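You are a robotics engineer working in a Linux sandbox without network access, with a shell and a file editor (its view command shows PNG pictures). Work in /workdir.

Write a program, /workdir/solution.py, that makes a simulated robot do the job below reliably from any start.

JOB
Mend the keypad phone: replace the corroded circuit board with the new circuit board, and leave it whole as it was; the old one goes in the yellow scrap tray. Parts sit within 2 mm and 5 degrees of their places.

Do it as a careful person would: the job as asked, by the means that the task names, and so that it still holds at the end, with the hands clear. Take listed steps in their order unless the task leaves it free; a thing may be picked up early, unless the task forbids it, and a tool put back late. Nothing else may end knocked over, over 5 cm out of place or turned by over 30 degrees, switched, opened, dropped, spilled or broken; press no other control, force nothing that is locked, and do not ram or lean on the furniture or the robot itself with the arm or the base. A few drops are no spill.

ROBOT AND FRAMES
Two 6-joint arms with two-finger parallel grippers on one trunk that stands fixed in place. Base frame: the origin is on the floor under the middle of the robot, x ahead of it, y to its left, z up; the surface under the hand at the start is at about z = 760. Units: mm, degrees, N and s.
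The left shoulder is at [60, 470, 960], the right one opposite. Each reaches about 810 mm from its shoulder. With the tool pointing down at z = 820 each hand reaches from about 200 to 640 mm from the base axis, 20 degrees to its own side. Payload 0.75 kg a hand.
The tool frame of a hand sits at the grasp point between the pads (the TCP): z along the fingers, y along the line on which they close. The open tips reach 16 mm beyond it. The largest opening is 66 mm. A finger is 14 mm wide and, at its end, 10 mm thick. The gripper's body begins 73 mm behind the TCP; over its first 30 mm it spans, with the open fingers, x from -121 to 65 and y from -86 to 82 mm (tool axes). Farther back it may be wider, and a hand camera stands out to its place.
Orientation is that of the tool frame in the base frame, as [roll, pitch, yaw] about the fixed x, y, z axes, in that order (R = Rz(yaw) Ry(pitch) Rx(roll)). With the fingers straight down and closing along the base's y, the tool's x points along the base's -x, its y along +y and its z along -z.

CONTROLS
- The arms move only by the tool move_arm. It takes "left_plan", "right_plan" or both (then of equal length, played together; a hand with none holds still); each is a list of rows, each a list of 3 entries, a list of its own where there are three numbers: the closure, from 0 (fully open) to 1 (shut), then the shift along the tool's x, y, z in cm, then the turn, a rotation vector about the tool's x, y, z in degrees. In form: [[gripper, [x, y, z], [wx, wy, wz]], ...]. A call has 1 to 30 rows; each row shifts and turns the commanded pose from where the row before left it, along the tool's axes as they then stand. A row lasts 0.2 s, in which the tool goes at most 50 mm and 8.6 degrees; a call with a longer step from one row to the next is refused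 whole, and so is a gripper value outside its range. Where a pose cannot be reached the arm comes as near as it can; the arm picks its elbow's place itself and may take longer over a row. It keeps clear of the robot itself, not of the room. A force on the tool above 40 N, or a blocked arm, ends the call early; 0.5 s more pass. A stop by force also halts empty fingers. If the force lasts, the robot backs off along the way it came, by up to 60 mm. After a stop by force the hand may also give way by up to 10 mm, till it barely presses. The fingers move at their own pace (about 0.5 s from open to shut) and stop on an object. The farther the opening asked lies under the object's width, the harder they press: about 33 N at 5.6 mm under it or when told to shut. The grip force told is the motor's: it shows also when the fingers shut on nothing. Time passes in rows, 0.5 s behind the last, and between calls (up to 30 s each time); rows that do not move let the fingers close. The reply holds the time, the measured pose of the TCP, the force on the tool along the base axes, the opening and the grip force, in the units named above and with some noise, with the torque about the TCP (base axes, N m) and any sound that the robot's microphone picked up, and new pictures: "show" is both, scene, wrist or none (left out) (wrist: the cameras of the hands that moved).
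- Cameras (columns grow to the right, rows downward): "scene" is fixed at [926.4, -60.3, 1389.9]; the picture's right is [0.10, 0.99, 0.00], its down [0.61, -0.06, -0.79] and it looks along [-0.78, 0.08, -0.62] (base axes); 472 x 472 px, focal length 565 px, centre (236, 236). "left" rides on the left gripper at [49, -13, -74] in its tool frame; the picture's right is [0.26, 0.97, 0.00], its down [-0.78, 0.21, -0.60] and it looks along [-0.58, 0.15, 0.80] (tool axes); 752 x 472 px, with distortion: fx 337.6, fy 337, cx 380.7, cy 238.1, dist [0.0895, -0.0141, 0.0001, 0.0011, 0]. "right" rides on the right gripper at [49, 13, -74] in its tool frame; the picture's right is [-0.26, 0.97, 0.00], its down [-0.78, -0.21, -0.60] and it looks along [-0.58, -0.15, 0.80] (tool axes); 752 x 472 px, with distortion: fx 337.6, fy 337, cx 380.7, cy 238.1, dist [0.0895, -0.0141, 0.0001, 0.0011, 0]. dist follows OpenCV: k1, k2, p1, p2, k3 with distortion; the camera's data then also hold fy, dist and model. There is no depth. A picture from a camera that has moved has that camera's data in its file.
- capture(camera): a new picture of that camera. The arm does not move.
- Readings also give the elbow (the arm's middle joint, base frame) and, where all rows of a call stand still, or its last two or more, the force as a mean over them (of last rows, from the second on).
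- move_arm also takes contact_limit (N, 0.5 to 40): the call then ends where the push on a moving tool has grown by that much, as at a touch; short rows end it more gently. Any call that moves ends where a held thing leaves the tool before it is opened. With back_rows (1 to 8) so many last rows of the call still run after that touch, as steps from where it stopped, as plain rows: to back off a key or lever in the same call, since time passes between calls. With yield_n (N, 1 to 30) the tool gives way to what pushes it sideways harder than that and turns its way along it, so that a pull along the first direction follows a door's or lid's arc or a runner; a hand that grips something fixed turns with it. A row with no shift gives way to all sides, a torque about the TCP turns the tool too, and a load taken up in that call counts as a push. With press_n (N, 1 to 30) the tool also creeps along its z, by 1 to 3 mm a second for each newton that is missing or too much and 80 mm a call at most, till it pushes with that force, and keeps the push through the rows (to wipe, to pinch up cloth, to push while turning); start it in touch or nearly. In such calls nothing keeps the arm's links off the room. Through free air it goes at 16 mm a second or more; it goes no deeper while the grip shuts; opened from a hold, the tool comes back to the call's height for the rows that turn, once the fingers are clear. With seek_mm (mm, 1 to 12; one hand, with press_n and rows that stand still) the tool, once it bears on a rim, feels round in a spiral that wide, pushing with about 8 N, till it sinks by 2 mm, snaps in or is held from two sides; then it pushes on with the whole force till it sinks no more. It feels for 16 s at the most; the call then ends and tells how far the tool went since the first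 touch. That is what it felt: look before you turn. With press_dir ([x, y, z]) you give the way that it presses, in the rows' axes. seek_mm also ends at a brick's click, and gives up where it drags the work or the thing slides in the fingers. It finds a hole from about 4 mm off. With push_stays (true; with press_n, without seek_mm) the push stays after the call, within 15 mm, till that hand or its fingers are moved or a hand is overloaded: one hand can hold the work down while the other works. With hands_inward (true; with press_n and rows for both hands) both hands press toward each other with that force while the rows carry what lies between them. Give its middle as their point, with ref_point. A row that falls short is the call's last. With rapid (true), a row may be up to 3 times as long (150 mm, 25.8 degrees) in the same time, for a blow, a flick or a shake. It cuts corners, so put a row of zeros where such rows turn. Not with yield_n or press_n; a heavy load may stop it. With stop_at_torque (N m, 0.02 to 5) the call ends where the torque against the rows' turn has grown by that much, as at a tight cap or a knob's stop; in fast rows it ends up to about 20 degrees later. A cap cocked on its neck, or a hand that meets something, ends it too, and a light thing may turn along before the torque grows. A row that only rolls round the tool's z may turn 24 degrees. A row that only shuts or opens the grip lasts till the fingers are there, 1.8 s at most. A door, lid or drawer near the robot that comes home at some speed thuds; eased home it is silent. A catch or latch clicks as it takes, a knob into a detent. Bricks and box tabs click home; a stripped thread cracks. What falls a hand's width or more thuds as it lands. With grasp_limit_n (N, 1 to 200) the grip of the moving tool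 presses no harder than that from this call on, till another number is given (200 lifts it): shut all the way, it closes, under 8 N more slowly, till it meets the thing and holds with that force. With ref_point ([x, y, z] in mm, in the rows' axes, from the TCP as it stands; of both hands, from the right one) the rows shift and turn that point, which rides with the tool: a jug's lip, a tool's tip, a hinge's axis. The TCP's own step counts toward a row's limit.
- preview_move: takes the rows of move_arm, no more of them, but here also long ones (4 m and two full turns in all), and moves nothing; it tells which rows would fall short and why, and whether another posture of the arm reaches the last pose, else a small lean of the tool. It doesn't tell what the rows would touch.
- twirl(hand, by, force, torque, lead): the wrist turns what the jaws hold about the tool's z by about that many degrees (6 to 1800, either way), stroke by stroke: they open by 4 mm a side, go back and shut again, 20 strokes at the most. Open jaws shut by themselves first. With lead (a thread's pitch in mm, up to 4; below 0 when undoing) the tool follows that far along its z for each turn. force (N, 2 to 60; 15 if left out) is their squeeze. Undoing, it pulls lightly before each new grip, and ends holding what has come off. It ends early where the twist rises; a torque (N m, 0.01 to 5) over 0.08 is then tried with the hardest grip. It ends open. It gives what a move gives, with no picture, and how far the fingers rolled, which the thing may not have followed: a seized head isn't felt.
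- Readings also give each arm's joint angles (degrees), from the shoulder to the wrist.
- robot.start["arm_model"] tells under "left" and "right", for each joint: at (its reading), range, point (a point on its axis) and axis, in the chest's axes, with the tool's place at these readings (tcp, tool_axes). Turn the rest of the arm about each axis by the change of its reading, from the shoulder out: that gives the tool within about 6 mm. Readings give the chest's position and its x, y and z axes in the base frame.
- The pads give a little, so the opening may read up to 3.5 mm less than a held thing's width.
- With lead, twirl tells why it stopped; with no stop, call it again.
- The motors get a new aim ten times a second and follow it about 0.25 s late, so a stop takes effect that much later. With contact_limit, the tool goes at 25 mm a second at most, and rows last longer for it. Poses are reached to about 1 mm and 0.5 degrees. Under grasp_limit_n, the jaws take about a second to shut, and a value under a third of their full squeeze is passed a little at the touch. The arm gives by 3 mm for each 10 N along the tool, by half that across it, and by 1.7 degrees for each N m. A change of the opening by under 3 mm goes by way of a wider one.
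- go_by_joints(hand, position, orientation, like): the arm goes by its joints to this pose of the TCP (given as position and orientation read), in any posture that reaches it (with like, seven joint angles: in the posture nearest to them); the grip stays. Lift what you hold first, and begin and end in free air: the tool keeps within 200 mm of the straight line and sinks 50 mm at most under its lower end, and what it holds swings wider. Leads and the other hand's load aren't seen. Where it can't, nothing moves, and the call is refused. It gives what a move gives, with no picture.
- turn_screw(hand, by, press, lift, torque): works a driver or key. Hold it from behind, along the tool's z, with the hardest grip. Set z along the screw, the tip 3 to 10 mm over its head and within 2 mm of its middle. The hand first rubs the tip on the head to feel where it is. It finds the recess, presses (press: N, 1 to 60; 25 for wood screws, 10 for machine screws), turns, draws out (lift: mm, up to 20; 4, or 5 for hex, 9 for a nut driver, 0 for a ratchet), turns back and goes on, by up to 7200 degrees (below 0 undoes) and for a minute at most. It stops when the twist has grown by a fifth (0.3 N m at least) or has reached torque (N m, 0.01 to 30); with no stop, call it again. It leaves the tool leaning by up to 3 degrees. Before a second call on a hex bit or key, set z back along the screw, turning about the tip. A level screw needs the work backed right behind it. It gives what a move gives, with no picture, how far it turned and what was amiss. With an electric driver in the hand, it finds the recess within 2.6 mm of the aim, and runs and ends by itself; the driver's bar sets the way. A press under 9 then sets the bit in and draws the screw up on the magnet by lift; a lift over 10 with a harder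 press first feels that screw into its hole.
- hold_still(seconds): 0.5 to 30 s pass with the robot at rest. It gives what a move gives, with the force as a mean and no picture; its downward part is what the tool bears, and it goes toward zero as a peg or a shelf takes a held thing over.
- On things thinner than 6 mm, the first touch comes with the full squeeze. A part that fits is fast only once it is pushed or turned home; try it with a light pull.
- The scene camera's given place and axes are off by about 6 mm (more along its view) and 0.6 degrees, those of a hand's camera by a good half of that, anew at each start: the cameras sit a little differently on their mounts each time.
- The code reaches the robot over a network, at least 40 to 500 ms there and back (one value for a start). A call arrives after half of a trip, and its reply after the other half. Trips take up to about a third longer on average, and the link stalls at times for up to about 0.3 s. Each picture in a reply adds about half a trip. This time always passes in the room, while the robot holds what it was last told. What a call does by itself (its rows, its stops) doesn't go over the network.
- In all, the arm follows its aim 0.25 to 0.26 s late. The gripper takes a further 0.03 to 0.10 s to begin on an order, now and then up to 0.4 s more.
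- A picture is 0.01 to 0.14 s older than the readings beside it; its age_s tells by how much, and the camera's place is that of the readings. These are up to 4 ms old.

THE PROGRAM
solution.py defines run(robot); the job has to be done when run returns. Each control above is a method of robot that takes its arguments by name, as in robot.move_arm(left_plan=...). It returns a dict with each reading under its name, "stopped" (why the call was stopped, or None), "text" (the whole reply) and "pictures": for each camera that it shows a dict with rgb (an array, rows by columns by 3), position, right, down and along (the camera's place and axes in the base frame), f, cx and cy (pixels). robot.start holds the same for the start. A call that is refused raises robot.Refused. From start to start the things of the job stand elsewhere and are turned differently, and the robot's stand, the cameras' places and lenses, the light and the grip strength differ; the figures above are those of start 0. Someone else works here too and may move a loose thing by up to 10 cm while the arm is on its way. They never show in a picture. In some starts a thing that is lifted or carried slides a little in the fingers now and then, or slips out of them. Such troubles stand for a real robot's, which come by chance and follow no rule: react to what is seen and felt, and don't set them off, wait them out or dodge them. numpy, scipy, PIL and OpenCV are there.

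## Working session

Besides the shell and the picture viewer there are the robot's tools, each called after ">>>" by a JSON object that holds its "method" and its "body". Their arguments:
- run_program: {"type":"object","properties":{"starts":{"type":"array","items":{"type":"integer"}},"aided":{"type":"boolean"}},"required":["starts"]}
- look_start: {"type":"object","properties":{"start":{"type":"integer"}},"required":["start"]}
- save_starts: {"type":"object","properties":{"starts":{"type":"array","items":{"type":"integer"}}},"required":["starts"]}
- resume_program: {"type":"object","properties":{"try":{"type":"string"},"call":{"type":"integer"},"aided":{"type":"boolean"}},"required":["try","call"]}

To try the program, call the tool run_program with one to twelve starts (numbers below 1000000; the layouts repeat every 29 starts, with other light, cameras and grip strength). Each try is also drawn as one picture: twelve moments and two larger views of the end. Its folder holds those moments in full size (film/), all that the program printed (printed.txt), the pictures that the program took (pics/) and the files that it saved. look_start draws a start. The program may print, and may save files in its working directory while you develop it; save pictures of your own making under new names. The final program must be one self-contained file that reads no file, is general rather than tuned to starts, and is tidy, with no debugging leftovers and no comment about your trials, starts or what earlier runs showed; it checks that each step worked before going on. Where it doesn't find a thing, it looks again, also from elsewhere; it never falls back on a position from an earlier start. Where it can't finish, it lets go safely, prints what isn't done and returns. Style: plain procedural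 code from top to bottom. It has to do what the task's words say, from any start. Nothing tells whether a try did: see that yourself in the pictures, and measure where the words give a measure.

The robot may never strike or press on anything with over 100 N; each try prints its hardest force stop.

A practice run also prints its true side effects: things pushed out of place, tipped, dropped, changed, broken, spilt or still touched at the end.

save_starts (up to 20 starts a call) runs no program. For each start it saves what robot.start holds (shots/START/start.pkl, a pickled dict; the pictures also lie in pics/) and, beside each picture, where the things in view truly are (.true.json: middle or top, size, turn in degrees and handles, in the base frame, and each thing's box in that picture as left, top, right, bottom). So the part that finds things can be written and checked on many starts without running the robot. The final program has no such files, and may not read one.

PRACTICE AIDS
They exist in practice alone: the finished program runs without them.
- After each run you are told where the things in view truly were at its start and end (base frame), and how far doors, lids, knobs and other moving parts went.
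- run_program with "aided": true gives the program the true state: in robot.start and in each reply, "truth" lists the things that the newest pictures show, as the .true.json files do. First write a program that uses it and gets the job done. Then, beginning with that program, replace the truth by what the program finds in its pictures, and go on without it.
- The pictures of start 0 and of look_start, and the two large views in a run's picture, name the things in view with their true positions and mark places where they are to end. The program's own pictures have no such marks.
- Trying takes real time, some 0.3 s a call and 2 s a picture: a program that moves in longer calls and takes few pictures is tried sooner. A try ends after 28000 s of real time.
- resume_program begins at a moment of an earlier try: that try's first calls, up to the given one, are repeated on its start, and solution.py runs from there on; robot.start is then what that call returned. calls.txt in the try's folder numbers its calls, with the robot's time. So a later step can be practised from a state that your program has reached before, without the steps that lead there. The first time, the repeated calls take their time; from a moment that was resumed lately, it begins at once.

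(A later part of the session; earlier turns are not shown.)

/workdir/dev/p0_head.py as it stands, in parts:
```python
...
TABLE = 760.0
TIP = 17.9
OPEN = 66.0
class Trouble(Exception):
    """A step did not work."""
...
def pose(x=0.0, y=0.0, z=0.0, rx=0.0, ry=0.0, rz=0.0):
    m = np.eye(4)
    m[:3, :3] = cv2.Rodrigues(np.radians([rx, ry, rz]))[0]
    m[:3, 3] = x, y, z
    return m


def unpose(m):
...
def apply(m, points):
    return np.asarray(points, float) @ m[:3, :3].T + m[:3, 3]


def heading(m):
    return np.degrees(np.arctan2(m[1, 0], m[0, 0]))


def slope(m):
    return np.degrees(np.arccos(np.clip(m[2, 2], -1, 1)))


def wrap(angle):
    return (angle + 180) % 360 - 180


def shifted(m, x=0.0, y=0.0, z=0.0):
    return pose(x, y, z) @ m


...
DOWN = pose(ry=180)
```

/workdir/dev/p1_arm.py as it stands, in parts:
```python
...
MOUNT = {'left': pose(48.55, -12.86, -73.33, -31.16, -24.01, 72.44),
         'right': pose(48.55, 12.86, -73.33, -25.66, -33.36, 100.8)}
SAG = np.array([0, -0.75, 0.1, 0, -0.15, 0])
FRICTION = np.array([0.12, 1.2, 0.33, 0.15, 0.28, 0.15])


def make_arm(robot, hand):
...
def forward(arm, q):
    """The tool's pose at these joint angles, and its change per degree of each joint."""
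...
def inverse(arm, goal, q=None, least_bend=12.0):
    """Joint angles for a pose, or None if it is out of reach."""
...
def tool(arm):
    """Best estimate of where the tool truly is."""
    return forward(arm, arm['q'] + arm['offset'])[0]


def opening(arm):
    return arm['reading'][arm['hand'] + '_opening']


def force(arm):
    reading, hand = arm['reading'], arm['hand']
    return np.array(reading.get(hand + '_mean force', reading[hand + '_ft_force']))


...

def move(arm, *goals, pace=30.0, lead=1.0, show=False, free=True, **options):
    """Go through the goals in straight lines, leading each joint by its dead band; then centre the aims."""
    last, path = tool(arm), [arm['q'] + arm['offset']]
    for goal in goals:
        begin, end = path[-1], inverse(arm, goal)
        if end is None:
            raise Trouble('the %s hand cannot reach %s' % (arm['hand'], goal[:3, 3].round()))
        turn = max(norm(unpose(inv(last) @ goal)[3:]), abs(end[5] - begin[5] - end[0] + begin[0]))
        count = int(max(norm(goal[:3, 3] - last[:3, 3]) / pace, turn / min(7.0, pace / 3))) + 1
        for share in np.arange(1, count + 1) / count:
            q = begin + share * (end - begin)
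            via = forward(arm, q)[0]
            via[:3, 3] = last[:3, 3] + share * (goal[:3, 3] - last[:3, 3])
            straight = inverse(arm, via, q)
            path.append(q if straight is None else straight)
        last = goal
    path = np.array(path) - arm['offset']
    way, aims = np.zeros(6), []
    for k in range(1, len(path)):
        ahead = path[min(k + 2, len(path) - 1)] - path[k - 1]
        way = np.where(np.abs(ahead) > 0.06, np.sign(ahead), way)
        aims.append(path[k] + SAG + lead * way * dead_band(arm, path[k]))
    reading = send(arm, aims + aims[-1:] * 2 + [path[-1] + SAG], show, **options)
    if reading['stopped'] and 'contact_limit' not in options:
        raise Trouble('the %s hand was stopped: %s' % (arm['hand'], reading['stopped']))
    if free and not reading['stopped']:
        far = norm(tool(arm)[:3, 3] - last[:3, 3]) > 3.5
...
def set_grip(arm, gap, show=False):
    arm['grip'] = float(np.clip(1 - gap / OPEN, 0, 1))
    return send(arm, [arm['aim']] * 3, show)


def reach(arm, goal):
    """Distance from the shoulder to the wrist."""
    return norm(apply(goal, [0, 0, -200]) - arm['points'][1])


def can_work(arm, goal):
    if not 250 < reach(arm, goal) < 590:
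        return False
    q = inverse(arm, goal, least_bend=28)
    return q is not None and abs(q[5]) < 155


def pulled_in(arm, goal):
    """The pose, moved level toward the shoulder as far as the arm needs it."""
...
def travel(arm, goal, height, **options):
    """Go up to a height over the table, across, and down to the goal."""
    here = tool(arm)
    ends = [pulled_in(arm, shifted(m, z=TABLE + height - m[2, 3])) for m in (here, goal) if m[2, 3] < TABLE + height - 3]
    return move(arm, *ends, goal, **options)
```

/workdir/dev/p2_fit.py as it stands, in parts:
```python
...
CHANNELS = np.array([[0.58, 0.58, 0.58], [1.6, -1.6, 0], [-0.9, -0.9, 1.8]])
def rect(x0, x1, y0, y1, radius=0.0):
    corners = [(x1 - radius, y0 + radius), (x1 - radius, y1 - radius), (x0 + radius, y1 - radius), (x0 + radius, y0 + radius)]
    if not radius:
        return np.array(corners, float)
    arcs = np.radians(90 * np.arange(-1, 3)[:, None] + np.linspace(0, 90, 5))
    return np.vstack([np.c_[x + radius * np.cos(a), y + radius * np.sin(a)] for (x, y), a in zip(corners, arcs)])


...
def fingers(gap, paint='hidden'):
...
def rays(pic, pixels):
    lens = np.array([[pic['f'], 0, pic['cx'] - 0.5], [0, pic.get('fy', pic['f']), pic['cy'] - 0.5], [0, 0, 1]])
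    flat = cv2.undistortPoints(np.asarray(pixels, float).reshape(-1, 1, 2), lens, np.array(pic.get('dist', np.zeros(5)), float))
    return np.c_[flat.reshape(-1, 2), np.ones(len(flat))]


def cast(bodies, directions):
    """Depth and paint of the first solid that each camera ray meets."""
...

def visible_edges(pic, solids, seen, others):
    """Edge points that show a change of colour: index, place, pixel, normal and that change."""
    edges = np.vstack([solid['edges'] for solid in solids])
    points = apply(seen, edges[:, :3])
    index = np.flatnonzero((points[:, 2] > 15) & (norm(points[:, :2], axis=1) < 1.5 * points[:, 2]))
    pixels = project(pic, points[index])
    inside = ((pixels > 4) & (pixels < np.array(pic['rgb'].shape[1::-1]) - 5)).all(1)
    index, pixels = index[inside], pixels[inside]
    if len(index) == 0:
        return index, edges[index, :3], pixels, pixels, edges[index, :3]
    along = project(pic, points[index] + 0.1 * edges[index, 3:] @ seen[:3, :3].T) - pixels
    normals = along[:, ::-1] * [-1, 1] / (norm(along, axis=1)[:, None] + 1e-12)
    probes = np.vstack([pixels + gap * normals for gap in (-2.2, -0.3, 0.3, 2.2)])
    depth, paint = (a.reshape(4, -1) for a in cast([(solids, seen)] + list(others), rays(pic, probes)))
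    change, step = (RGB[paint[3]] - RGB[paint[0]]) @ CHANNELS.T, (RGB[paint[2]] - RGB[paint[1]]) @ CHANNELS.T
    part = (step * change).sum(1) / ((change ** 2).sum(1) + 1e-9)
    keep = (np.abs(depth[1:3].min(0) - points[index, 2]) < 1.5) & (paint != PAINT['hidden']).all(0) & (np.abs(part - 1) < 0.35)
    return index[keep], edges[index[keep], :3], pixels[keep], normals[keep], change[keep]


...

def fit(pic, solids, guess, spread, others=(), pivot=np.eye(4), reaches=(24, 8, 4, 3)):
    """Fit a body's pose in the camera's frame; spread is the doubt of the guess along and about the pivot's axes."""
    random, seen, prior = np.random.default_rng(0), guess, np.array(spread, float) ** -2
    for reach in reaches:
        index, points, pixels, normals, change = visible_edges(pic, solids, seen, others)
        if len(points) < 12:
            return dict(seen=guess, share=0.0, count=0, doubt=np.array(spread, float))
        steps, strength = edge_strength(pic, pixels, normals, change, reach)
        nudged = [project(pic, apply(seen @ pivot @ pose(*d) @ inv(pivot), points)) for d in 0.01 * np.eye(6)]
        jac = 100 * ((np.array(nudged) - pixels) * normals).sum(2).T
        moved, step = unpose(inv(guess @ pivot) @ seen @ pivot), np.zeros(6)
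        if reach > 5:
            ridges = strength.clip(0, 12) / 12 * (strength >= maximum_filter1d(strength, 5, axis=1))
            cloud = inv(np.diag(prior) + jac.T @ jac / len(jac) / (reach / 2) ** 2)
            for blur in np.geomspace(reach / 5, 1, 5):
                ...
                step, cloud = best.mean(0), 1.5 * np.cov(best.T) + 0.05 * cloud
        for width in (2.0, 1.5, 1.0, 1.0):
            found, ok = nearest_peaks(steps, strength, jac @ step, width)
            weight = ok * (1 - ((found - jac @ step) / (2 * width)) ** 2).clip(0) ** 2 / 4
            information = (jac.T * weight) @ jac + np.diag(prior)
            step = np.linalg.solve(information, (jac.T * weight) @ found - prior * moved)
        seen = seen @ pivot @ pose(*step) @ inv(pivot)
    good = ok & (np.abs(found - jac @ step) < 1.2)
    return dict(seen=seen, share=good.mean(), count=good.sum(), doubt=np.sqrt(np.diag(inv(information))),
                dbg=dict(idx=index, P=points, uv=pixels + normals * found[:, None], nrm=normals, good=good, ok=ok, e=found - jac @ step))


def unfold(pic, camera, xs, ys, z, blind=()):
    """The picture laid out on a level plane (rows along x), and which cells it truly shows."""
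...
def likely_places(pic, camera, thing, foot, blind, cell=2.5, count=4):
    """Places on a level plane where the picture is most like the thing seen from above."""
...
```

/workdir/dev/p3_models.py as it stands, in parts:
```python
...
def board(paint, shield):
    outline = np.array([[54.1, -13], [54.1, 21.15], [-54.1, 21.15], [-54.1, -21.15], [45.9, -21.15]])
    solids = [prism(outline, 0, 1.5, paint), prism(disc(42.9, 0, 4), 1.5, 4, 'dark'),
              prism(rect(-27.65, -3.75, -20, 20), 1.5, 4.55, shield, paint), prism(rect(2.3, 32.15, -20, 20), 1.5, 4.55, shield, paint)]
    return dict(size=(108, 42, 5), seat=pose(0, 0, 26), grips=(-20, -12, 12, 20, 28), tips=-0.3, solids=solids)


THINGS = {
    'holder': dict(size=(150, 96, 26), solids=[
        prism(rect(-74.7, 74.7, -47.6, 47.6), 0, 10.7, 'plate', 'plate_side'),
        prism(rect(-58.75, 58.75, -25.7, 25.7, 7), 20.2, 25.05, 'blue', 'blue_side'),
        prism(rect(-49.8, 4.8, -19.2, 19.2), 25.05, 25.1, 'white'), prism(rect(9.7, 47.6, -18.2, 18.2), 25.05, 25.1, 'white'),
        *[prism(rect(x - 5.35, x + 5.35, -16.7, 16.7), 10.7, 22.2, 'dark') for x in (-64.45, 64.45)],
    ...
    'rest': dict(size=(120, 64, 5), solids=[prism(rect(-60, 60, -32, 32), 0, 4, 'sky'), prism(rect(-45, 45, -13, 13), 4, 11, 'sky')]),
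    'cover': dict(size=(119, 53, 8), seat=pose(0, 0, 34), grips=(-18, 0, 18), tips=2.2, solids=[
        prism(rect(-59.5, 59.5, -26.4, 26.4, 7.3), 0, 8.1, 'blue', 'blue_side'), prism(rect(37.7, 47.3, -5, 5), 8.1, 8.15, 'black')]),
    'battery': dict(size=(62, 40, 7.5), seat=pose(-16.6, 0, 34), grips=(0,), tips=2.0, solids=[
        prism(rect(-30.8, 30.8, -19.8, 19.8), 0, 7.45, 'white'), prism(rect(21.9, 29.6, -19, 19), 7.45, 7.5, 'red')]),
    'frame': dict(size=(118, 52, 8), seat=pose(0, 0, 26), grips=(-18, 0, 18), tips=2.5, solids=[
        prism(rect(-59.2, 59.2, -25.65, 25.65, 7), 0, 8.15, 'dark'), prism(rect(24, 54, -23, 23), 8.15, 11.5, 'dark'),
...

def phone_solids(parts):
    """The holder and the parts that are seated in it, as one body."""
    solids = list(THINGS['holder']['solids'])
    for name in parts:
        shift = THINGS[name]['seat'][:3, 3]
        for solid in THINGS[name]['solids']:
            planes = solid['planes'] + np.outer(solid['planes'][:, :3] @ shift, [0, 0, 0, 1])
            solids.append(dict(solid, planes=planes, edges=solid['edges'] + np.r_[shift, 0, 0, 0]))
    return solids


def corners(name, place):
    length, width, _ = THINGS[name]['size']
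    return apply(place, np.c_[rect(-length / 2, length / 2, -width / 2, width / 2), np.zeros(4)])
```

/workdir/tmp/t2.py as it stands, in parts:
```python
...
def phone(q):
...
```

```bash
cd /workdir; python3 - <<'EOF'
s=open('dev/p2_fit.py').read()
s=s.replace("def visible_edges(pic, solids, seen, others):","def visible_edges(pic, solids, seen, front, behind):")
s=s.replace("""    depth, paint = (a.reshape(4, -1) for a in cast([(solids, seen)] + list(others), rays(pic, probes)))
""","""    directions = rays(pic, probes)
    depth, paint = cast([(solids, seen), *front], directions)
    paint[depth > 1e8] = cast(behind, directions[depth > 1e8])[1]
    depth, paint = depth.reshape(4, -1), paint.reshape(4, -1)
""")
s=s.replace("def fit(pic, solids, guess, spread, others=(), pivot=np.eye(4), reaches=(24, 8, 4, 3)):","def fit(pic, solids, guess, spread, front=(), behind=(), pivot=np.eye(4), reaches=(24, 8, 4, 3)):")
s=s.replace("visible_edges(pic, solids, seen, others)","visible_edges(pic, solids, seen, front, behind)")
s=s.replace("""    return dict(seen=seen, share=good.mean(), count=good.sum(), doubt=np.sqrt(np.diag(inv(information))),
                dbg=dict(idx=index, P=points, uv=pixels + normals * found[:, None], nrm=normals, good=good, ok=ok, e=found - jac @ step))""",
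"""    return dict(seen=seen, share=good.mean(), count=good.sum(), doubt=np.sqrt(np.diag(inv(information))),
                dbg=dict(idx=index, P=points, uv=pixels + normals * found[:, None], nrm=normals, good=good, ok=ok, e=found - jac @ step),  #DBG
                score=good.sum() / (len(good) + 10))""")
s=s.replace("return dict(seen=guess, share=0.0, count=0, doubt","return dict(seen=guess, share=0.0, count=0, score=0.0, doubt")
open('dev/p2_fit.py','w').write(s)

s=open('dev/p1_arm.py').read()
s=s.replace("def move(arm, *goals, pace=30.0, lead=1.0, show=False","def move(arm, *goals, pace=30.0, show=False")
s=s.replace("""    way, aims = np.zeros(6), []
""","""    sweep = np.ptp(path, axis=0) * norm(forward(arm, path[-1])[1], axis=0)
    lead = FINE_LEAD + (1 - FINE_LEAD) * ((sweep - 1.5) / 2.5).clip(0, 1)
    way, aims = np.zeros(6), []
""")
s=s.replace("FRICTION = np.array([0.12, 1.2, 0.33, 0.15, 0.28, 0.15])\n","FRICTION = np.array([0.12, 1.2, 0.33, 0.15, 0.28, 0.15])\nFINE_LEAD = np.array([0.1, 0.7, 0.3, 0.0, 0.1, 0.5])\n")
open('dev/p1_arm.py','w').write(s)
s=open('dev/p3_models.py').read()
s=s.replace("grips=(-20, -12, 12, 20, 28), tips=-0.3,","grips=(-20, -12, 12, 20, 28), tips=-1.0, gap=48,")
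s=s.replace("tips=2.2,","tips=2.4, gap=64,").replace("tips=2.0,","tips=2.2, gap=50,").replace("tips=2.5,","tips=2.6, gap=63,")
s=s.replace("'holder': dict(size=(150, 96, 26)","'holder': dict(size=(118, 52, 26)")
a=s.index("def phone_solids"); b=s.index("def corners")
s=s[:a]+'''def phone(parts):
    """The holder and the parts that are seated in it, as one thing."""
    solids, (length, width, height) = list(THINGS['holder']['solids']), THINGS['holder']['size']
    for name in parts:
        shift = THINGS[name]['seat'][:3, 3]
        height = max(height, shift[2] + THINGS[name]['size'][2])
        for solid in THINGS[name]['solids']:
            planes = solid['planes'] + np.outer(solid['planes'][:, :3] @ shift, [0, 0, 0, 1])
            solids.append(dict(solid, planes=planes, edges=solid['edges'] + np.r_[shift, 0, 0, 0]))
    return dict(size=(length, width, height), solids=solids)


'''+s[b:]
open('dev/p3_models.py','w').write(s)
EOF
cat > dev/p4_see.py <<'EOF'


# ---------------------------------------------------------------- seeing

GRID_X, GRID_Y = np.arange(150, 700, 2.5), np.arange(-650, 650, 2.5)
UNSEEN, FREE, TAKEN = 0, 1, 2


def place_of(world, name):
    if name in world['seated']:
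        return world['places']['holder'] @ THINGS[name]['seat']
    return world['places'].get(name)


def hand_view(arm):
    """The hand camera's newest picture, its pose, and the things that ride in front of it."""
    riders = {'fingers': (fingers(opening(arm)), inv(arm['mount']))}
    if arm['holds']:
        riders[arm['holds']] = THINGS[arm['holds']]['solids'], inv(arm['mount']) @ arm['held']
    return arm['reading']['pictures'][arm['hand']], tool(arm) @ arm['mount'], riders


def scene_view(world):
    pic = world['robot'].capture(camera='scene')['pictures']['scene']
    u, _, vt = np.linalg.svd(np.c_[pic['right'], pic['down'], pic['along']])
    eye = pose(*pic['position'])
    eye[:3, :3] = u @ vt
    return pic, eye, {}


def calibrate(arm):
    """Measure how the camera sits on the hand, from the outlines of the fingers."""
    nominal, found = MOUNT[arm['hand']], []
    for gap in (44, 54, OPEN):
        pic = set_grip(arm, gap, show=True)['pictures'][arm['hand']]
        fits = [fit(pic, fingers(opening(arm), 'dark'), inv(nominal @ pose(z=depth)), (2.5, 2.5, 4, 0.3, 0.3, 0.3),
                    pivot=nominal, reaches=(30, 10, 4, 3)) for depth in (-8, 0, 8)]
        found.append(unpose(inv(max(fits, key=lambda f: f['score'])['seen'] @ nominal)))
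    arm['mount'] = nominal @ pose(*np.median(found, 0))
    say('mount', arm['hand'], np.median(found, 0), np.ptp(found, axis=0)[:3])  #DBG


def spot(world, name, view, guess, afresh=False, search=True):
    """The pose in which a picture shows a thing, or None: first near the guess, then anywhere."""
    pic, eye, riders = view
    is_part = 'seat' in THINGS[name]
    thing = phone(world['seated']) if name == 'holder' else THINGS[name]
    front, behind = [body for other, body in riders.items() if other != name], []
    for other in THINGS:
        if other != name and place_of(world, other) is not None and not (name == 'holder' and other in world['seated']):
            covers = 'seat' in THINGS[other] and not is_part
            (front if covers else behind).append((THINGS[other]['solids'], inv(eye) @ place_of(world, other)))

    def try_at(place, wide):
        seen = inv(eye) @ place
        far = np.clip(12 * pic['f'] / norm(seen[:3, 3]), 8, 40).round()
        lean = 8 if is_part else 4
        spread, reaches = ((7, 7, 9, lean, lean, 6), (far, max(far // 3, 6), 4, 3)) if wide else ((2, 2, 2, 1, 1, 1), (10, 4, 3))
        return fit(pic, thing['solids'], seen, spread, front, behind, reaches=reaches)

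    def best():
        return max(fits, key=lambda f: f['score'], default=dict(score=0.0))

    fits = [] if guess is None or afresh else [try_at(guess, False)]
    if guess is not None and best()['score'] < 0.82:
        fits += [try_at(guess @ pose(rz=turn), True) for turn in ((0, 180) if afresh else (0,))]
    for foot in (2, 28) if is_part else (0,):
        if search and best()['score'] < 0.7:
            places = likely_places(pic, eye, thing, TABLE + foot, front)
            fits += [try_at(place @ pose(rz=turn), True) for place in places for turn in (0, 180)]
    if best()['score'] > 0.5 and afresh:
        fits.append(try_at(eye @ best()['seen'], True))
    world['last'] = world.get('last', '') + ' %s %.2f/%d' % (name[:3], best()['score'], len(fits))  #DBG
    FITS.append((name, best()))  #DBG
    return eye @ best()['seen'] if best()['score'] > 0.58 else None


def sight_holder(world, arm, afresh=False):
    """Correct the arm's readings by what its camera sees of the holder, which stands fixed."""
    holder = world['places']['holder']
    found = spot(world, 'holder', hand_view(arm), holder, afresh)
    if found is None:
        raise Trouble('the holder is not seen')
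    if abs(heading(inv(holder) @ found)) > 90:
        holder = world['places']['holder'] = holder @ pose(rz=180)
    q = inverse(arm, holder @ inv(found) @ tool(arm), arm['q'] + arm['offset'], least_bend=3)
    if q is None or np.abs(q - arm['q']).max() > 20:
        raise Trouble('the view of the holder does not agree with the arm')
    arm['offset'] = q - arm['q']


def watch(world, arm, name, afresh=False):
    """Measure a loose thing anew in the hand camera's picture; give how far it is from where it was thought."""
    guess = world['places'][name]
    found = spot(world, name, hand_view(arm), guess, afresh)
    if found is None:
        world['lost'][name] = world['places'].pop(name)
        raise Trouble('the %s is not where it was' % name)
    world['places'][name] = found
    return norm(found[:3, 3] - guess[:3, 3])


def watch_held(world, arm):
    """Check that the part is still between the fingers, and measure how it sits there."""
    name = arm['holds']
    found = spot(world, name, hand_view(arm), tool(arm) @ arm['held'], search=False) if is_holding(arm) else None
    if found is None:
        raise Trouble('the %s has slipped' % name)
    arm['held'] = inv(tool(arm)) @ found


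def is_holding(arm):
    return arm['holds'] is not None and -5 < opening(arm) - THINGS[arm['holds']]['size'][1] < 4


def observe(world, arm, name, afresh=False):
    """Update all that matters for taking a part; give how far the part is from where it was thought."""
    if name in world['seated']:
        sight_holder(world, arm, afresh)
        return 0.0
    change = watch(world, arm, name, afresh)
    for other in ('rest', 'tray') if afresh else ():
        if other in world['places'] and norm((world['places'][other] - world['places'][name])[:3, 3]) < 130:
            found = spot(world, other, hand_view(arm), world['places'][other], True, search=False)
            if found is not None:
                world['places'][other] = found
                watch(world, arm, name)
    return change


def map_ground(world, view):
    """Mark where a picture shows bare table and where something else."""
    pic, eye, riders = view
    image, known = unfold(pic, eye, GRID_X, GRID_Y, TABLE, riders.values())
    known &= np.hypot(GRID_X[:, None] - eye[0, 3], GRID_Y - eye[1, 3]) < 1.3 * (eye[2, 3] - TABLE)
    tint = image @ CHANNELS[1:].T / (image.sum(2, keepdims=True) + 30)
    usual = np.median(tint[known], 0)
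    along, across = tint @ usual / (usual @ usual), tint @ (usual[::-1] * [1, -1]) / (usual @ usual)
    bare = (along > 0.22) & (np.abs(across) < 0.12 + 0.2 * along)
    bare = cv2.morphologyEx(bare.astype(np.uint8), cv2.MORPH_CLOSE, np.ones((2, 2))) > 0
    world['ground'][known] = np.where(bare, FREE, TAKEN)[known]


def rest_arm(arm):
    travel(arm, pose(290, 330 * arm['side'], TABLE + 260) @ DOWN, 150)


def use(world, arm):
    """Clear the way for an arm, and let it take its bearings from the holder the first time."""
    if world['busy'] is not arm and world['busy'] is not None:
        rest_arm(world['busy'])
    world['busy'] = arm
    if 'holder' in world['places'] and not arm['offset'].any():
        for height in (170, 110):
            view_from_above(arm, world['places']['holder'][:2, 3], height)
            sight_holder(world, arm, afresh=True)
            note(world, arm, 'adjust', extra=arm['offset'])  #DBG


def view_from_above(arm, point, height):
    way = point - arm['points'][1, :2]
    arm['grip'] = 0.0
    goal = pose(*point, TABLE + height, rz=np.degrees(np.arctan2(way[1], way[0]))) @ pose(-15 - 0.17 * height) @ DOWN
    travel(arm, pulled_in(arm, goal), 110, show=True)
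    return hand_view(arm)


def survey(world, arm, point):
    use(world, arm)
    view = view_from_above(arm, point, 240)
    map_ground(world, view)
    note(world, arm, 'survey', ground=world['ground'].copy())  #DBG
    return view


def find(world, name):
    """Look for a thing round its last place, with the scene camera, and then all over the table."""
    arms = world['arms']
    points = [(x, y) for x in (350, 490) for y in (170, 0, -170, 340, -340)]
    if name in world['lost']:
        x, y = world['lost'][name][:2, 3]
        points = [(x, y), None, (x - 90, y), (x + 70, y), (x, y + 110), (x, y - 110)] + points
    else:
        points = [None] + points
    for point in points:
        if point is None:
            view = scene_view(world)
        else:
            point = np.array([np.clip(point[0], 280, 600), point[1]], float)
            view = survey(world, arms['left' if point[1] > 0 else 'right'], point)
        found = spot(world, name, view, None, afresh=True)
        say('find', name, point, world.pop('last'))  #DBG
        if found is not None:
            level = pose(found[0, 3], found[1, 3], TABLE, rz=heading(found))
            world['places'][name] = found if 'seat' in THINGS[name] and point is not None else level
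            return
    raise Trouble('the %s is not found' % name)
EOF
cat > dev/p5_do.py <<'EOF'


# ---------------------------------------------------------------- planning

CARRY = 52.0
HOVER = 2.8


def grasp_pose(name, x, turn):
    """The tool in the part's frame: x along the part, the camera toward its near end or (turn 180) its far end."""
    return pose(x, 0, TIP + THINGS[name]['tips'], rz=turn) @ DOWN


def can_visit(arm, goal):
    return can_work(arm, goal) and reach(arm, shifted(goal, z=45)) < 592


def final_pose(world, arm, name, x, turn, target):
    """Where the part ends if this arm with this grasp can bring it to the target, else None."""
    if target == 'seat':
        goals = [world['places']['holder'] @ THINGS[name]['seat']] if turn == 0 and x + THINGS[name]['seat'][0, 3] < -10 else []
    elif target == 'tray':
        goals = [world['places']['tray'] @ pose(z=4, rz=angle) for angle in (0, 180)]
        goals.sort(key=lambda goal: abs(wrap(heading(goal) + turn)))
    else:
        goals = []
    return next((goal for goal in goals if can_visit(arm, goal @ grasp_pose(name, x, turn))), None)


def blocked(world, name, goal):
    """How far short of this grasp the fingertips would meet the table or another thing."""
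    half = THINGS[name]['gap'] / 2
    tips = np.array([[x, side * (half + y), 500 + TIP] for x in (-4, 3, 10) for y in (-2, 3) for side in (-1, 1)])
    eye = goal @ pose(z=-500)
    others = [other for other in THINGS if other != name and place_of(world, other) is not None]
    depth = cast([(THINGS[other]['solids'], inv(eye) @ place_of(world, other)) for other in others], tips / (500 + TIP))[0]
    return max(0.0, 500 + TIP + THINGS[name]['tips'] - 1.5 - depth.min())


def plan(world, name, target, failed):
    """The best arm and grasp for a part, and its end pose; that is None if it must lie on the table first."""
    options, place = [], place_of(world, name)
    for arm in world['arms'].values():
        for x in THINGS[name]['grips']:
            for turn in (0, 180):
                goal = place @ grasp_pose(name, x, turn)
                if can_visit(arm, goal):
                    end = final_pose(world, arm, name, x, turn, target)
                    wanted = 0 if name == 'cover' and name in world['seated'] else THINGS[name]['grips'][0]
                    cost = (4 * (end is None) + 0.03 * abs(x - wanted) + turn / 180 + 0.02 * max(reach(arm, goal) - 500, 0)
                            + 0.6 * (arm is not world['busy']) + 3 * failed.count((x, turn))
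                            + (0 if name in world['seated'] else 2.5 * blocked(world, name, goal)))
                    options.append(dict(cost=cost, arm=arm, x=x, turn=turn, end=end))
    if not options:
        raise Trouble('the %s is out of reach' % name)
    return min(options, key=lambda option: option['cost'])


def footprint(name, yaw, margin):
    """The cells that a part and the fingers beside it need, as a kernel for the ground map."""
    length, width, _ = THINGS[name]['size']
    outline = np.c_[rect(-length / 2 - margin, length / 2 + margin, -width / 2 - margin - 8, width / 2 + margin + 8), np.zeros(4)]
    return cv2.fillConvexPoly(np.zeros((81, 81), np.float32), (apply(pose(rz=yaw), outline)[:, 1::-1] / 2.5 + 40).round().astype(np.int32), 1)


def best_spot(world, arm, name, grasp, target):
    """A place on the table for a part from which it can go on to the target, and the share of it not yet seen."""
    taken, unseen = (world['ground'] == TAKEN).astype(np.float32), (world['ground'] == UNSEEN).astype(np.float32)
    for other, place in world['places'].items():
        outline = corners(other, place) if other != 'holder' else apply(place, np.c_[rect(-80, 80, -53, 53), np.zeros(4)])
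        cv2.fillConvexPoly(taken, ((outline[:, 1::-1] - [GRID_Y[0], GRID_X[0]]) / 2.5).round().astype(np.int32), 1)
    x, y = np.meshgrid(GRID_X, GRID_Y, indexing='ij')
    goal = world['places']['tray' if target == 'tray' else 'holder']
    spans = [np.hypot(x - a['points'][1, 0], y - a['points'][1, 1]) for a in (arm, world['arms']['left' if goal[1, 3] > 0 else 'right'])]
    usable = (np.arange(x.size).reshape(x.shape) % 3 == 0) & (x > 260) & (x < 550) & (spans[0] < 575) & (spans[0] > 290)
    for margin in (16, 8):
        choices = []
        for yaw in range(0, 180, 30):
            kernel = footprint(name, yaw, margin)
            doubt = cv2.filter2D(unseen, -1, kernel) / kernel.sum()
            cost = 0.4 * np.hypot(x - goal[0, 3], y - goal[1, 3]) + 0.5 * np.abs(np.maximum(*spans) - 440) + 40 * doubt
            rows, columns = np.nonzero(usable & (cv2.filter2D(taken, -1, kernel) < 0.5))
            choices += [(cost[i, j] + 0.15 * abs(angle), x[i, j], y[i, j], angle, doubt[i, j])
                        for i, j in zip(rows[::3], columns[::3]) for angle in (yaw, yaw - 180)]
        onward = [(a, g) for a in world['arms'].values() for g in THINGS[name]['grips'][:1]
                  if final_pose(world, a, name, g, 0, 'tray' if target == 'tray' else 'seat') is not None]
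        for _, px, py, angle, doubt in sorted(choices)[:4000]:
            place = pose(px, py, TABLE, rz=angle)
            if any(reach(a, place @ grasp_pose(name, g, 0)) < 560 and can_visit(a, place @ grasp_pose(name, g, 0)) for a, g in onward):
                if can_visit(arm, place @ grasp):
                    return place, doubt
    raise Trouble('there is no room on the table for the %s' % name)


def free_spot(world, arm, name, grasp, target):
    """A place on the table that has just been seen to be bare."""
    seen_from = None
    for _ in range(8):
        place, doubt = best_spot(world, arm, name, grasp, target)
        if seen_from is not None and doubt < 0.03 and norm(place[:2, 3] - seen_from) < 90:
            break
        seen_from = place[:2, 3]
        survey(world, arm, seen_from)
    return place


# ---------------------------------------------------------------- handling

def look_at(world, arm, name, turn):
    """Look closely at a part, with the hand turned as for taking it."""
    use(world, arm)
    arm['grip'] = 1 - THINGS[name]['gap'] / OPEN
    place = place_of(world, name)
    level = pose(*place[:3, 3], rz=heading(place) + turn)
    travel(arm, pulled_in(arm, level @ pose(-THINGS[name]['size'][0] / 4 - 5, 0, 85) @ DOWN), 95, show=True)
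    change = observe(world, arm, name, afresh=True)
    note(world, arm, 'look', place_of(world, name), extra='%s moved %.0f slope %.1f' % (name, change, slope(place_of(world, name))))  #DBG
    return change


def take(world, arm, name, grasp):
    """Bring the fingers down round a part by eye, grip it and lift it."""
    thing = THINGS[name]
    clear, room = thing['size'][2] - thing['tips'] + 3, (thing['gap'] - thing['size'][1]) / 2
    height, patience = clear + 15, 0.0
    for _ in range(16):
        move(arm, place_of(world, name) @ pose(z=height) @ grasp, pace=20 if height > clear else 6, show=True)
        if observe(world, arm, name) > 12:
            raise Trouble('the %s has moved' % name)
        along, aside, deep, *turns = unpose(inv(place_of(world, name) @ grasp) @ tool(arm))
        note(world, arm, 'take%.0f' % height, place_of(world, name) @ grasp @ inv(DOWN))  #DBG
        lined_up = abs(along) < 3 and norm(turns) < 2.5
        if height > clear:
            height = clear if room < 4 or abs(aside) > 2.5 else 0
        elif height > 0:
            height = 0 if lined_up and abs(aside) < room - 2 + patience else clear
        elif lined_up and abs(aside) < 1.8 and -1.5 - patience < deep < 2.2:
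            break
        elif abs(aside) > room - 0.8 and deep < -1.5:
            height = clear
        patience += 0.15
    else:
        raise Trouble('the fingers do not get round the %s' % name)
    set_grip(arm, 0)
    arm['holds'], arm['held'] = name, inv(tool(arm)) @ place_of(world, name)
    note(world, arm, 'grip')  #DBG
    if not is_holding(arm):
        arm['holds'] = None
        raise Trouble('the fingers missed the %s' % name)
    if name in world['seated']:
        world['seated'].remove(name)
    else:
        del world['places'][name]
    move(arm, shifted(tool(arm), z=16), pace=3, show=True)
    watch_held(world, arm)
    note(world, arm, 'lift', extra=unpose(inv(grasp @ arm['held'])))  #DBG


def carry(world, arm, place):
    """Carry the held part low, just clear of the things on the table."""
    travel(arm, place @ inv(arm['held']), CARRY + inv(arm['held'])[2, 3], pace=20, show=True)
    watch_held(world, arm)


def release(world, arm):
    name = arm['holds']
    world['places'][name] = tool(arm) @ arm['held']
    arm['holds'] = None
    set_grip(arm, THINGS[name]['gap'])
    move(arm, pulled_in(arm, shifted(tool(arm), z=24)), pace=8)


def lower(world, arm, place):
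    """Lower the held part until it bears, and let go."""
    for _ in range(3):
        reading = move(arm, shifted(place, z=-12) @ inv(arm['held']), pace=2.5, free=False, contact_limit=4)
        note(world, arm, 'lower', place, tool(arm) @ arm['held'])  #DBG
        if not is_holding(arm) or (tool(arm) @ arm['held'])[2, 3] < place[2, 3] + 4:
            break
    release(world, arm)


def lay_down(world, arm, place):
    carry(world, arm, shifted(place, z=14))
    lower(world, arm, place)


def lay_in_tray(world, arm, x, turn):
    for height in (CARRY - 4, 28, 28, 28):
        place = final_pose(world, arm, arm['holds'], x, turn, 'tray')
        if place is None:
            raise Trouble('the tray is out of reach')
        goal = place @ pose(z=height) @ inv(arm['held'])
        travel(arm, goal, CARRY + inv(arm['held'])[2, 3] if norm((goal - tool(arm))[:2, 3]) > 25 else 0, pace=20, show=True)
        watch_held(world, arm)
        change = watch(world, arm, 'tray', afresh=height > 28)
        note(world, arm, 'tray', world['places']['tray'], tool(arm) @ arm['held'])  #DBG
        if height == 28 and change < 3:
            return lower(world, arm, final_pose(world, arm, arm['holds'], x, turn, 'tray') if change else place)
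    raise Trouble('the hand does not get over the tray')


def seat_error(world, name, place):
    """How far a part's corners are beside their places in the phone, and how far above."""
    miss = corners(name, inv(world['places']['holder'] @ THINGS[name]['seat']) @ place) - corners(name, np.eye(4))
    return np.abs(miss[:, :2]).max(), miss[:, 2]


def lay_in_seat(world, arm):
    """Steer the held part by eye until it hangs just over its seat, and let it sink in."""
    name = arm['holds']
    home = world['places']['holder'] @ THINGS[name]['seat']
    carry(world, arm, shifted(home, z=20))
    sight_holder(world, arm)
    height = 8.0
    for attempt in range(30):
        move(arm, shifted(home, z=height) @ inv(arm['held']), pace=6, show=True)
        watch_held(world, arm)
        sight_holder(world, arm)
        aside, above = seat_error(world, name, tool(arm) @ arm['held'])
        note(world, arm, 'seat%.0f' % height, home, tool(arm) @ arm['held'])  #DBG
        hover = max(HOVER, TIP - inv(arm['held'])[2, 3] + 0.7)
        if aside < 0.6 + 0.03 * attempt and above.max() < hover + 2:
            return release(world, arm)
        if aside < 2.5:
            height = hover
    raise Trouble('the %s does not come over its seat' % name)


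def recover(world):
    """After trouble, lay down what a hand still holds and lift the hand clear."""
    arm = world['busy']
    if arm is None:
        return
    try:
        if is_holding(arm):
            lay_down(world, arm, best_spot(world, arm, arm['holds'], inv(arm['held']), 'seat')[0])
    except Trouble as trouble:
        print(trouble)
    try:
        if is_holding(arm):
            part = tool(arm) @ arm['held']
            lower(world, arm, pose(part[0, 3], part[1, 3], TABLE, rz=heading(part)))
        elif arm['holds']:
            world['lost'][arm['holds']], arm['holds'] = tool(arm) @ arm['held'], None
        set_grip(arm, min(OPEN, max(opening(arm) + 6, 48)))
        move(arm, pulled_in(arm, shifted(tool(arm), z=max(TABLE + 95 - tool(arm)[2, 3], 5))), pace=15)
    except Trouble as trouble:
        print(trouble)


def has_arrived(world, arm, name, target):
    """Look at a part that has been let go and tell whether it lies where it should."""
    place = world['places'][name]
    facing = pose(*place[:3, 3], rz=heading(tool(arm) @ inv(DOWN)))
    move(arm, pulled_in(arm, facing @ pose(-THINGS[name]['size'][0] / 4 - 8, 0, 52) @ DOWN), show=True)
    watch(world, arm, name)
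    if target == 'seat':
        offset = arm['offset']
        seen = inv(tool(arm)) @ world['places'][name]
        sight_holder(world, arm)
        world['places'][name] = tool(arm) @ seen
        aside, above = seat_error(world, name, world['places'][name])
        note(world, arm, 'check', world['places']['holder'] @ THINGS[name]['seat'], world['places'][name], extra='%s %.1f %s' % (name, aside, above))  #DBG
        return aside < 1.3 and above.max() < (4 if name == 'cover' else 1.3)
    if target == 'tray':
        watch(world, arm, 'tray')
        inside = corners(name, inv(world['places']['tray']) @ world['places'][name])
        note(world, arm, 'check', world['places']['tray'], world['places'][name])  #DBG
        return (np.abs(inside) < [72, 40, 14]).all()
    note(world, arm, 'check', place, world['places'][name])  #DBG
    return norm((world['places'][name] - world['places']['holder'])[:2, 3]) > 70


def transfer(world, name, target):
    """Bring a part to its seat, into the tray or aside, by way of the table if one grasp cannot do it."""
    failed = []
    for _ in range(14):
        try:
            for needed in [name] + ['tray'] * (target == 'tray'):
                if place_of(world, needed) is None:
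                    find(world, needed)
            way = plan(world, name, target, failed)
            arm, turn, end = way['arm'], way['turn'], way['end']
            say('PLAN', name, target, arm['hand'], way['x'], turn, 'direct' if end is not None else 'table', '%.1f' % way['cost'])  #DBG
            place = None if end is not None else free_spot(world, arm, name, grasp_pose(name, way['x'], turn), target)
            if look_at(world, arm, name, turn) > 30:
                continue
            way = plan(world, name, target, failed)
            if way['arm'] is not arm or way['turn'] != turn or (way['end'] is None and place is None):
                continue
            failed.append((way['x'], turn))
            take(world, arm, name, grasp_pose(name, way['x'], turn))
            failed.clear()
            if way['end'] is None:
                say('spot', place[:2, 3], heading(place))  #DBG
                lay_down(world, arm, place)
            elif target == 'tray':
                lay_in_tray(world, arm, way['x'], turn)
            else:
                lay_in_seat(world, arm)
            reached = 'aside' if way['end'] is None else target
            if has_arrived(world, arm, name, reached) and reached == target:
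                if target == 'seat':
                    del world['places'][name]
                    world['seated'].append(name)
                return
        except Trouble as trouble:
            print(trouble)
            recover(world)
    raise Trouble('the %s could not be moved to its place' % name)
EOF
cat > dev/dbg.py <<'EOF'


import pickle, time
np.set_printoptions(precision=1, suppress=True, linewidth=200)
LOG, FITS, LINES, T0 = [], [], [], [0]
def say(*a):
    LINES.append(' '.join(str(x) for x in a))
def note(world, arm, tag, ref=None, part=None, extra='', **more):
    t, r = tool(arm), arm['reading']
    u = unpose((inv(ref) if ref is not None else np.eye(4)) @ (t @ inv(DOWN) if part is None else part))
    say('%3d %4.0f %s %-6s' % (len(LOG), r['time'], arm['hand'][0], tag), u.round(1) + 0, 'F', force(arm).round(0) + 0, 'o', opening(arm), r['stopped'] or '', world.pop('last', ''), extra)
    LOG.append(dict(tag=tag, hand=arm['hand'], reading=r, tool=t, mount=arm['mount'].copy(), offset=arm['offset'].copy(), aim=arm['aim'].copy(), held=arm['held'], holds=arm['holds'],
                    fits=list(FITS), places=dict(world['places']), seated=list(world['seated']), **more))
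    FITS.clear()
_take_reading = take_reading
def take_reading(arm, reading):
    for l in reading['text'].split('\n'):
        if 'heard' in l.lower(): say('   ', l, '%.0f' % reading['time'])
    return _take_reading(arm, reading)
_print = print
def print(*a):
    say('!!!', *a); _print(*a)
def dump():
    pickle.dump(LOG, open('log.pkl', 'wb'))
    open('trace.txt', 'w').write('\n'.join(LINES) + '\n')
EOF
cat > dev/e12.py <<'EOF'

def run(robot):
    arms = {hand: make_arm(robot, hand) for hand in ('left', 'right')}
    world = dict(robot=robot, arms=arms, busy=None, places={}, lost={}, seated=['old board', 'frame', 'battery', 'cover'],
                 ground=np.full((len(GRID_X), len(GRID_Y)), UNSEEN))
    try:
        for arm in arms.values():
            rest_arm(arm)
            calibrate(arm)
        for name in ('holder', 'tray', 'new board', 'rest'):
            find(world, name)
        for name, target in [('cover', 'aside'), ('battery', 'aside'), ('frame', 'aside'), ('old board', 'tray'), ('new board', 'seat'), ('frame', 'seat'), ('battery', 'seat'), ('cover', 'seat')]:
            transfer(world, name, target)
    except Trouble as t:
        print(t)
    finally:
        dump()
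EOF
cat > dev/mk.sh <<'EOF'
cd /workdir/dev; cat p0_head.py p1_arm.py p2_fit.py p3_models.py dbg.py p4_see.py p5_do.py "$@" > ../solution.py
EOF
python3 - <<'EOF'
s=open('/workdir/dev/p4_see.py').read()
s=s.replace("""    if name in world['seated']:
        return world['places']['holder'] @""","""    if name in world['seated'] and 'holder' in world['places']:
        return world['places']['holder'] @""")
open('/workdir/dev/p4_see.py','w').write(s)
EOF
sh dev/mk.sh e12.py; python3 -c "import solution"
```

```text
(no output)
```

>>> {"method": "run_program", "body": {"starts": [1,6]}}

```text
start 1: the program ran to its end; ended at 421 s after 154 calls; force stops 0; side effects: none; picture: runs/024_start1/film.png
truly, at the start (base frame, mm): new circuit board middle [396.0, 181.0, 769.0], turned -37.0 degrees; inner frame middle [350.0, 50.0, 792.0], turned -90.0 degrees; blue back cover middle [350.0, 50.0, 798.0], turned -90.0 degrees; yellow scrap tray top [350.0, -115.0, 764.0], turned -90.0 degrees; board rest middle [327.0, 171.0, 765.0], turned -79.0 degrees; keypad phone holder middle [350.0, 50.0, 774.0], turned -90.0 degrees; yellow scrap tray middle [350.0, -115.0, 771.0], turned -90.0 degrees; spare battery middle [565.0, -10.0, 763.0], turned -90.0 degrees; finger cot box middle [690.0, 394.0, 778.0], turned -61.0 degrees; charging plug middle [423.0, -280.0, 763.0], turned -90.0 degrees; rubber band middle [734.0, 245.0, 761.0]; spare battery middle [565.0, -75.0, 763.0], turned -90.0 degrees; charging cable middle [391.0, -363.0, 763.0]; spare battery middle [565.0, -140.0, 763.0], turned -90.0 degrees; phone with a flat battery middle [550.0, -210.0, 764.0], turned 90.0 degrees
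truly, at the end (base frame, mm): keypad phone battery middle [523.0, 91.0, 764.0], turned -29.0 degrees; inner frame middle [350.0, 49.0, 793.0], turned -90.0 degrees; blue back cover middle [458.0, 276.0, 765.0], turned -119.0 degrees; corroded circuit board middle [347.0, -116.0, 767.0], turned -90.0 degrees; yellow scrap tray top [350.0, -115.0, 764.0], turned -90.0 degrees; keypad phone holder middle [350.0, 49.0, 774.0], turned -90.0 degrees; yellow scrap tray middle [350.0, -115.0, 771.0], turned -90.0 degrees; board rest middle [329.0, 169.0, 765.0], turned -79.0 degrees; spare battery middle [565.0, -10.0, 763.0], turned -90.0 degrees; spare battery middle [565.0, -75.0, 763.0], turned -90.0 degrees; charging cable middle [391.0, -363.0, 763.0]; charging plug middle [423.0, -280.0, 763.0], turned -90.0 degrees; spare battery middle [565.0, -140.0, 763.0], turned -90.0 degrees; phone with a flat battery middle [550.0, -210.0, 764.0], turned 90.0 degrees; bench charger middle [490.0, -510.0, 777.0], turned -90.0 degrees; warming plate key middle [610.0, -440.0, 788.0], slid to -0.0 (shut 0.0, open 2.0)
truly, parts that move: warming plate key slides from 0 (shut) to 2 (open) mm: -0 at the start, -0 to -0 on the way, -0 at the end
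the battery has moved
the battery is out of reach
the battery is out of reach
the battery is out of reach
the battery is out of reach
the battery is out of reach
the battery is out of reach
the battery is out of reach
the battery is out of reach
the battery is out of reach
the battery could not be moved to its place

start 6: the program ran to its end; ended at 244 s after 89 calls; force stops 0; side effects: none; picture: runs/024_start6/film.png
truly, at the start (base frame, mm): new circuit board middle [532.0, 204.0, 763.0], turned -91.0 degrees; inner frame middle [450.0, -50.0, 792.0], turned -90.0 degrees; blue back cover middle [450.0, -50.0, 798.0], turned -90.0 degrees; yellow scrap tray top [450.0, -215.0, 764.0], turned -90.0 degrees; yellow scrap tray middle [450.0, -215.0, 771.0], turned -90.0 degrees; board rest middle [450.0, 95.0, 765.0], turned -90.0 degrees; keypad phone holder middle [450.0, -50.0, 774.0], turned -90.0 degrees; charging plug middle [523.0, -380.0, 763.0], turned -90.0 degrees; charging cable middle [491.0, -463.0, 763.0]; phone with a flat battery middle [650.0, -310.0, 764.0], turned 90.0 degrees; spare battery middle [665.0, -240.0, 763.0], turned -90.0 degrees; spare battery middle [665.0, -175.0, 763.0], turned -90.0 degrees; spare battery middle [665.0, -110.0, 763.0], turned -90.0 degrees
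truly, at the end (base frame, mm): new circuit board middle [532.0, 204.0, 763.0], turned -91.0 degrees; keypad phone battery middle [315.0, 11.0, 764.0], turned -89.0 degrees; inner frame middle [477.0, -305.0, 765.0], turned -89.0 degrees; blue back cover middle [313.0, -100.0, 765.0], turned -149.0 degrees; corroded circuit board middle [451.0, -211.0, 767.0], turned -90.0 degrees; yellow scrap tray top [450.0, -212.0, 764.0], turned -91.0 degrees; yellow scrap tray middle [450.0, -212.0, 771.0], turned -91.0 degrees; keypad phone holder middle [450.0, -50.0, 774.0], turned -90.0 degrees; spare battery middle [665.0, -240.0, 763.0], turned -90.0 degrees; phone with a flat battery middle [650.0, -310.0, 764.0], turned 90.0 degrees; spare battery middle [665.0, -175.0, 763.0], turned -90.0 degrees; charging cable middle [491.0, -463.0, 763.0]; spare battery middle [665.0, -110.0, 763.0], turned -90.0 degrees; board rest middle [450.0, 95.0, 765.0], turned -90.0 degrees
truly, parts that move: warming plate key slides from 0 (shut) to 2 (open) mm: -0 at the start, -0 to -0 on the way, -0 at the end
there is no room on the table for the new board
there is no room on the table for the new board
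there is no room on the table for the new board
there is no room on the table for the new board
there is no room on the table for the new board
there is no room on the table for the new board
there is no room on the table for the new board
there is no room on the table for the new board
there is no room on the table for the new board
there is no room on the table for the new board
there is no room on the table for the new board
there is no room on the table for the new board
there is no room on the table for the new board
there is no room on the table for the new board
the new board could not be moved to its place
```

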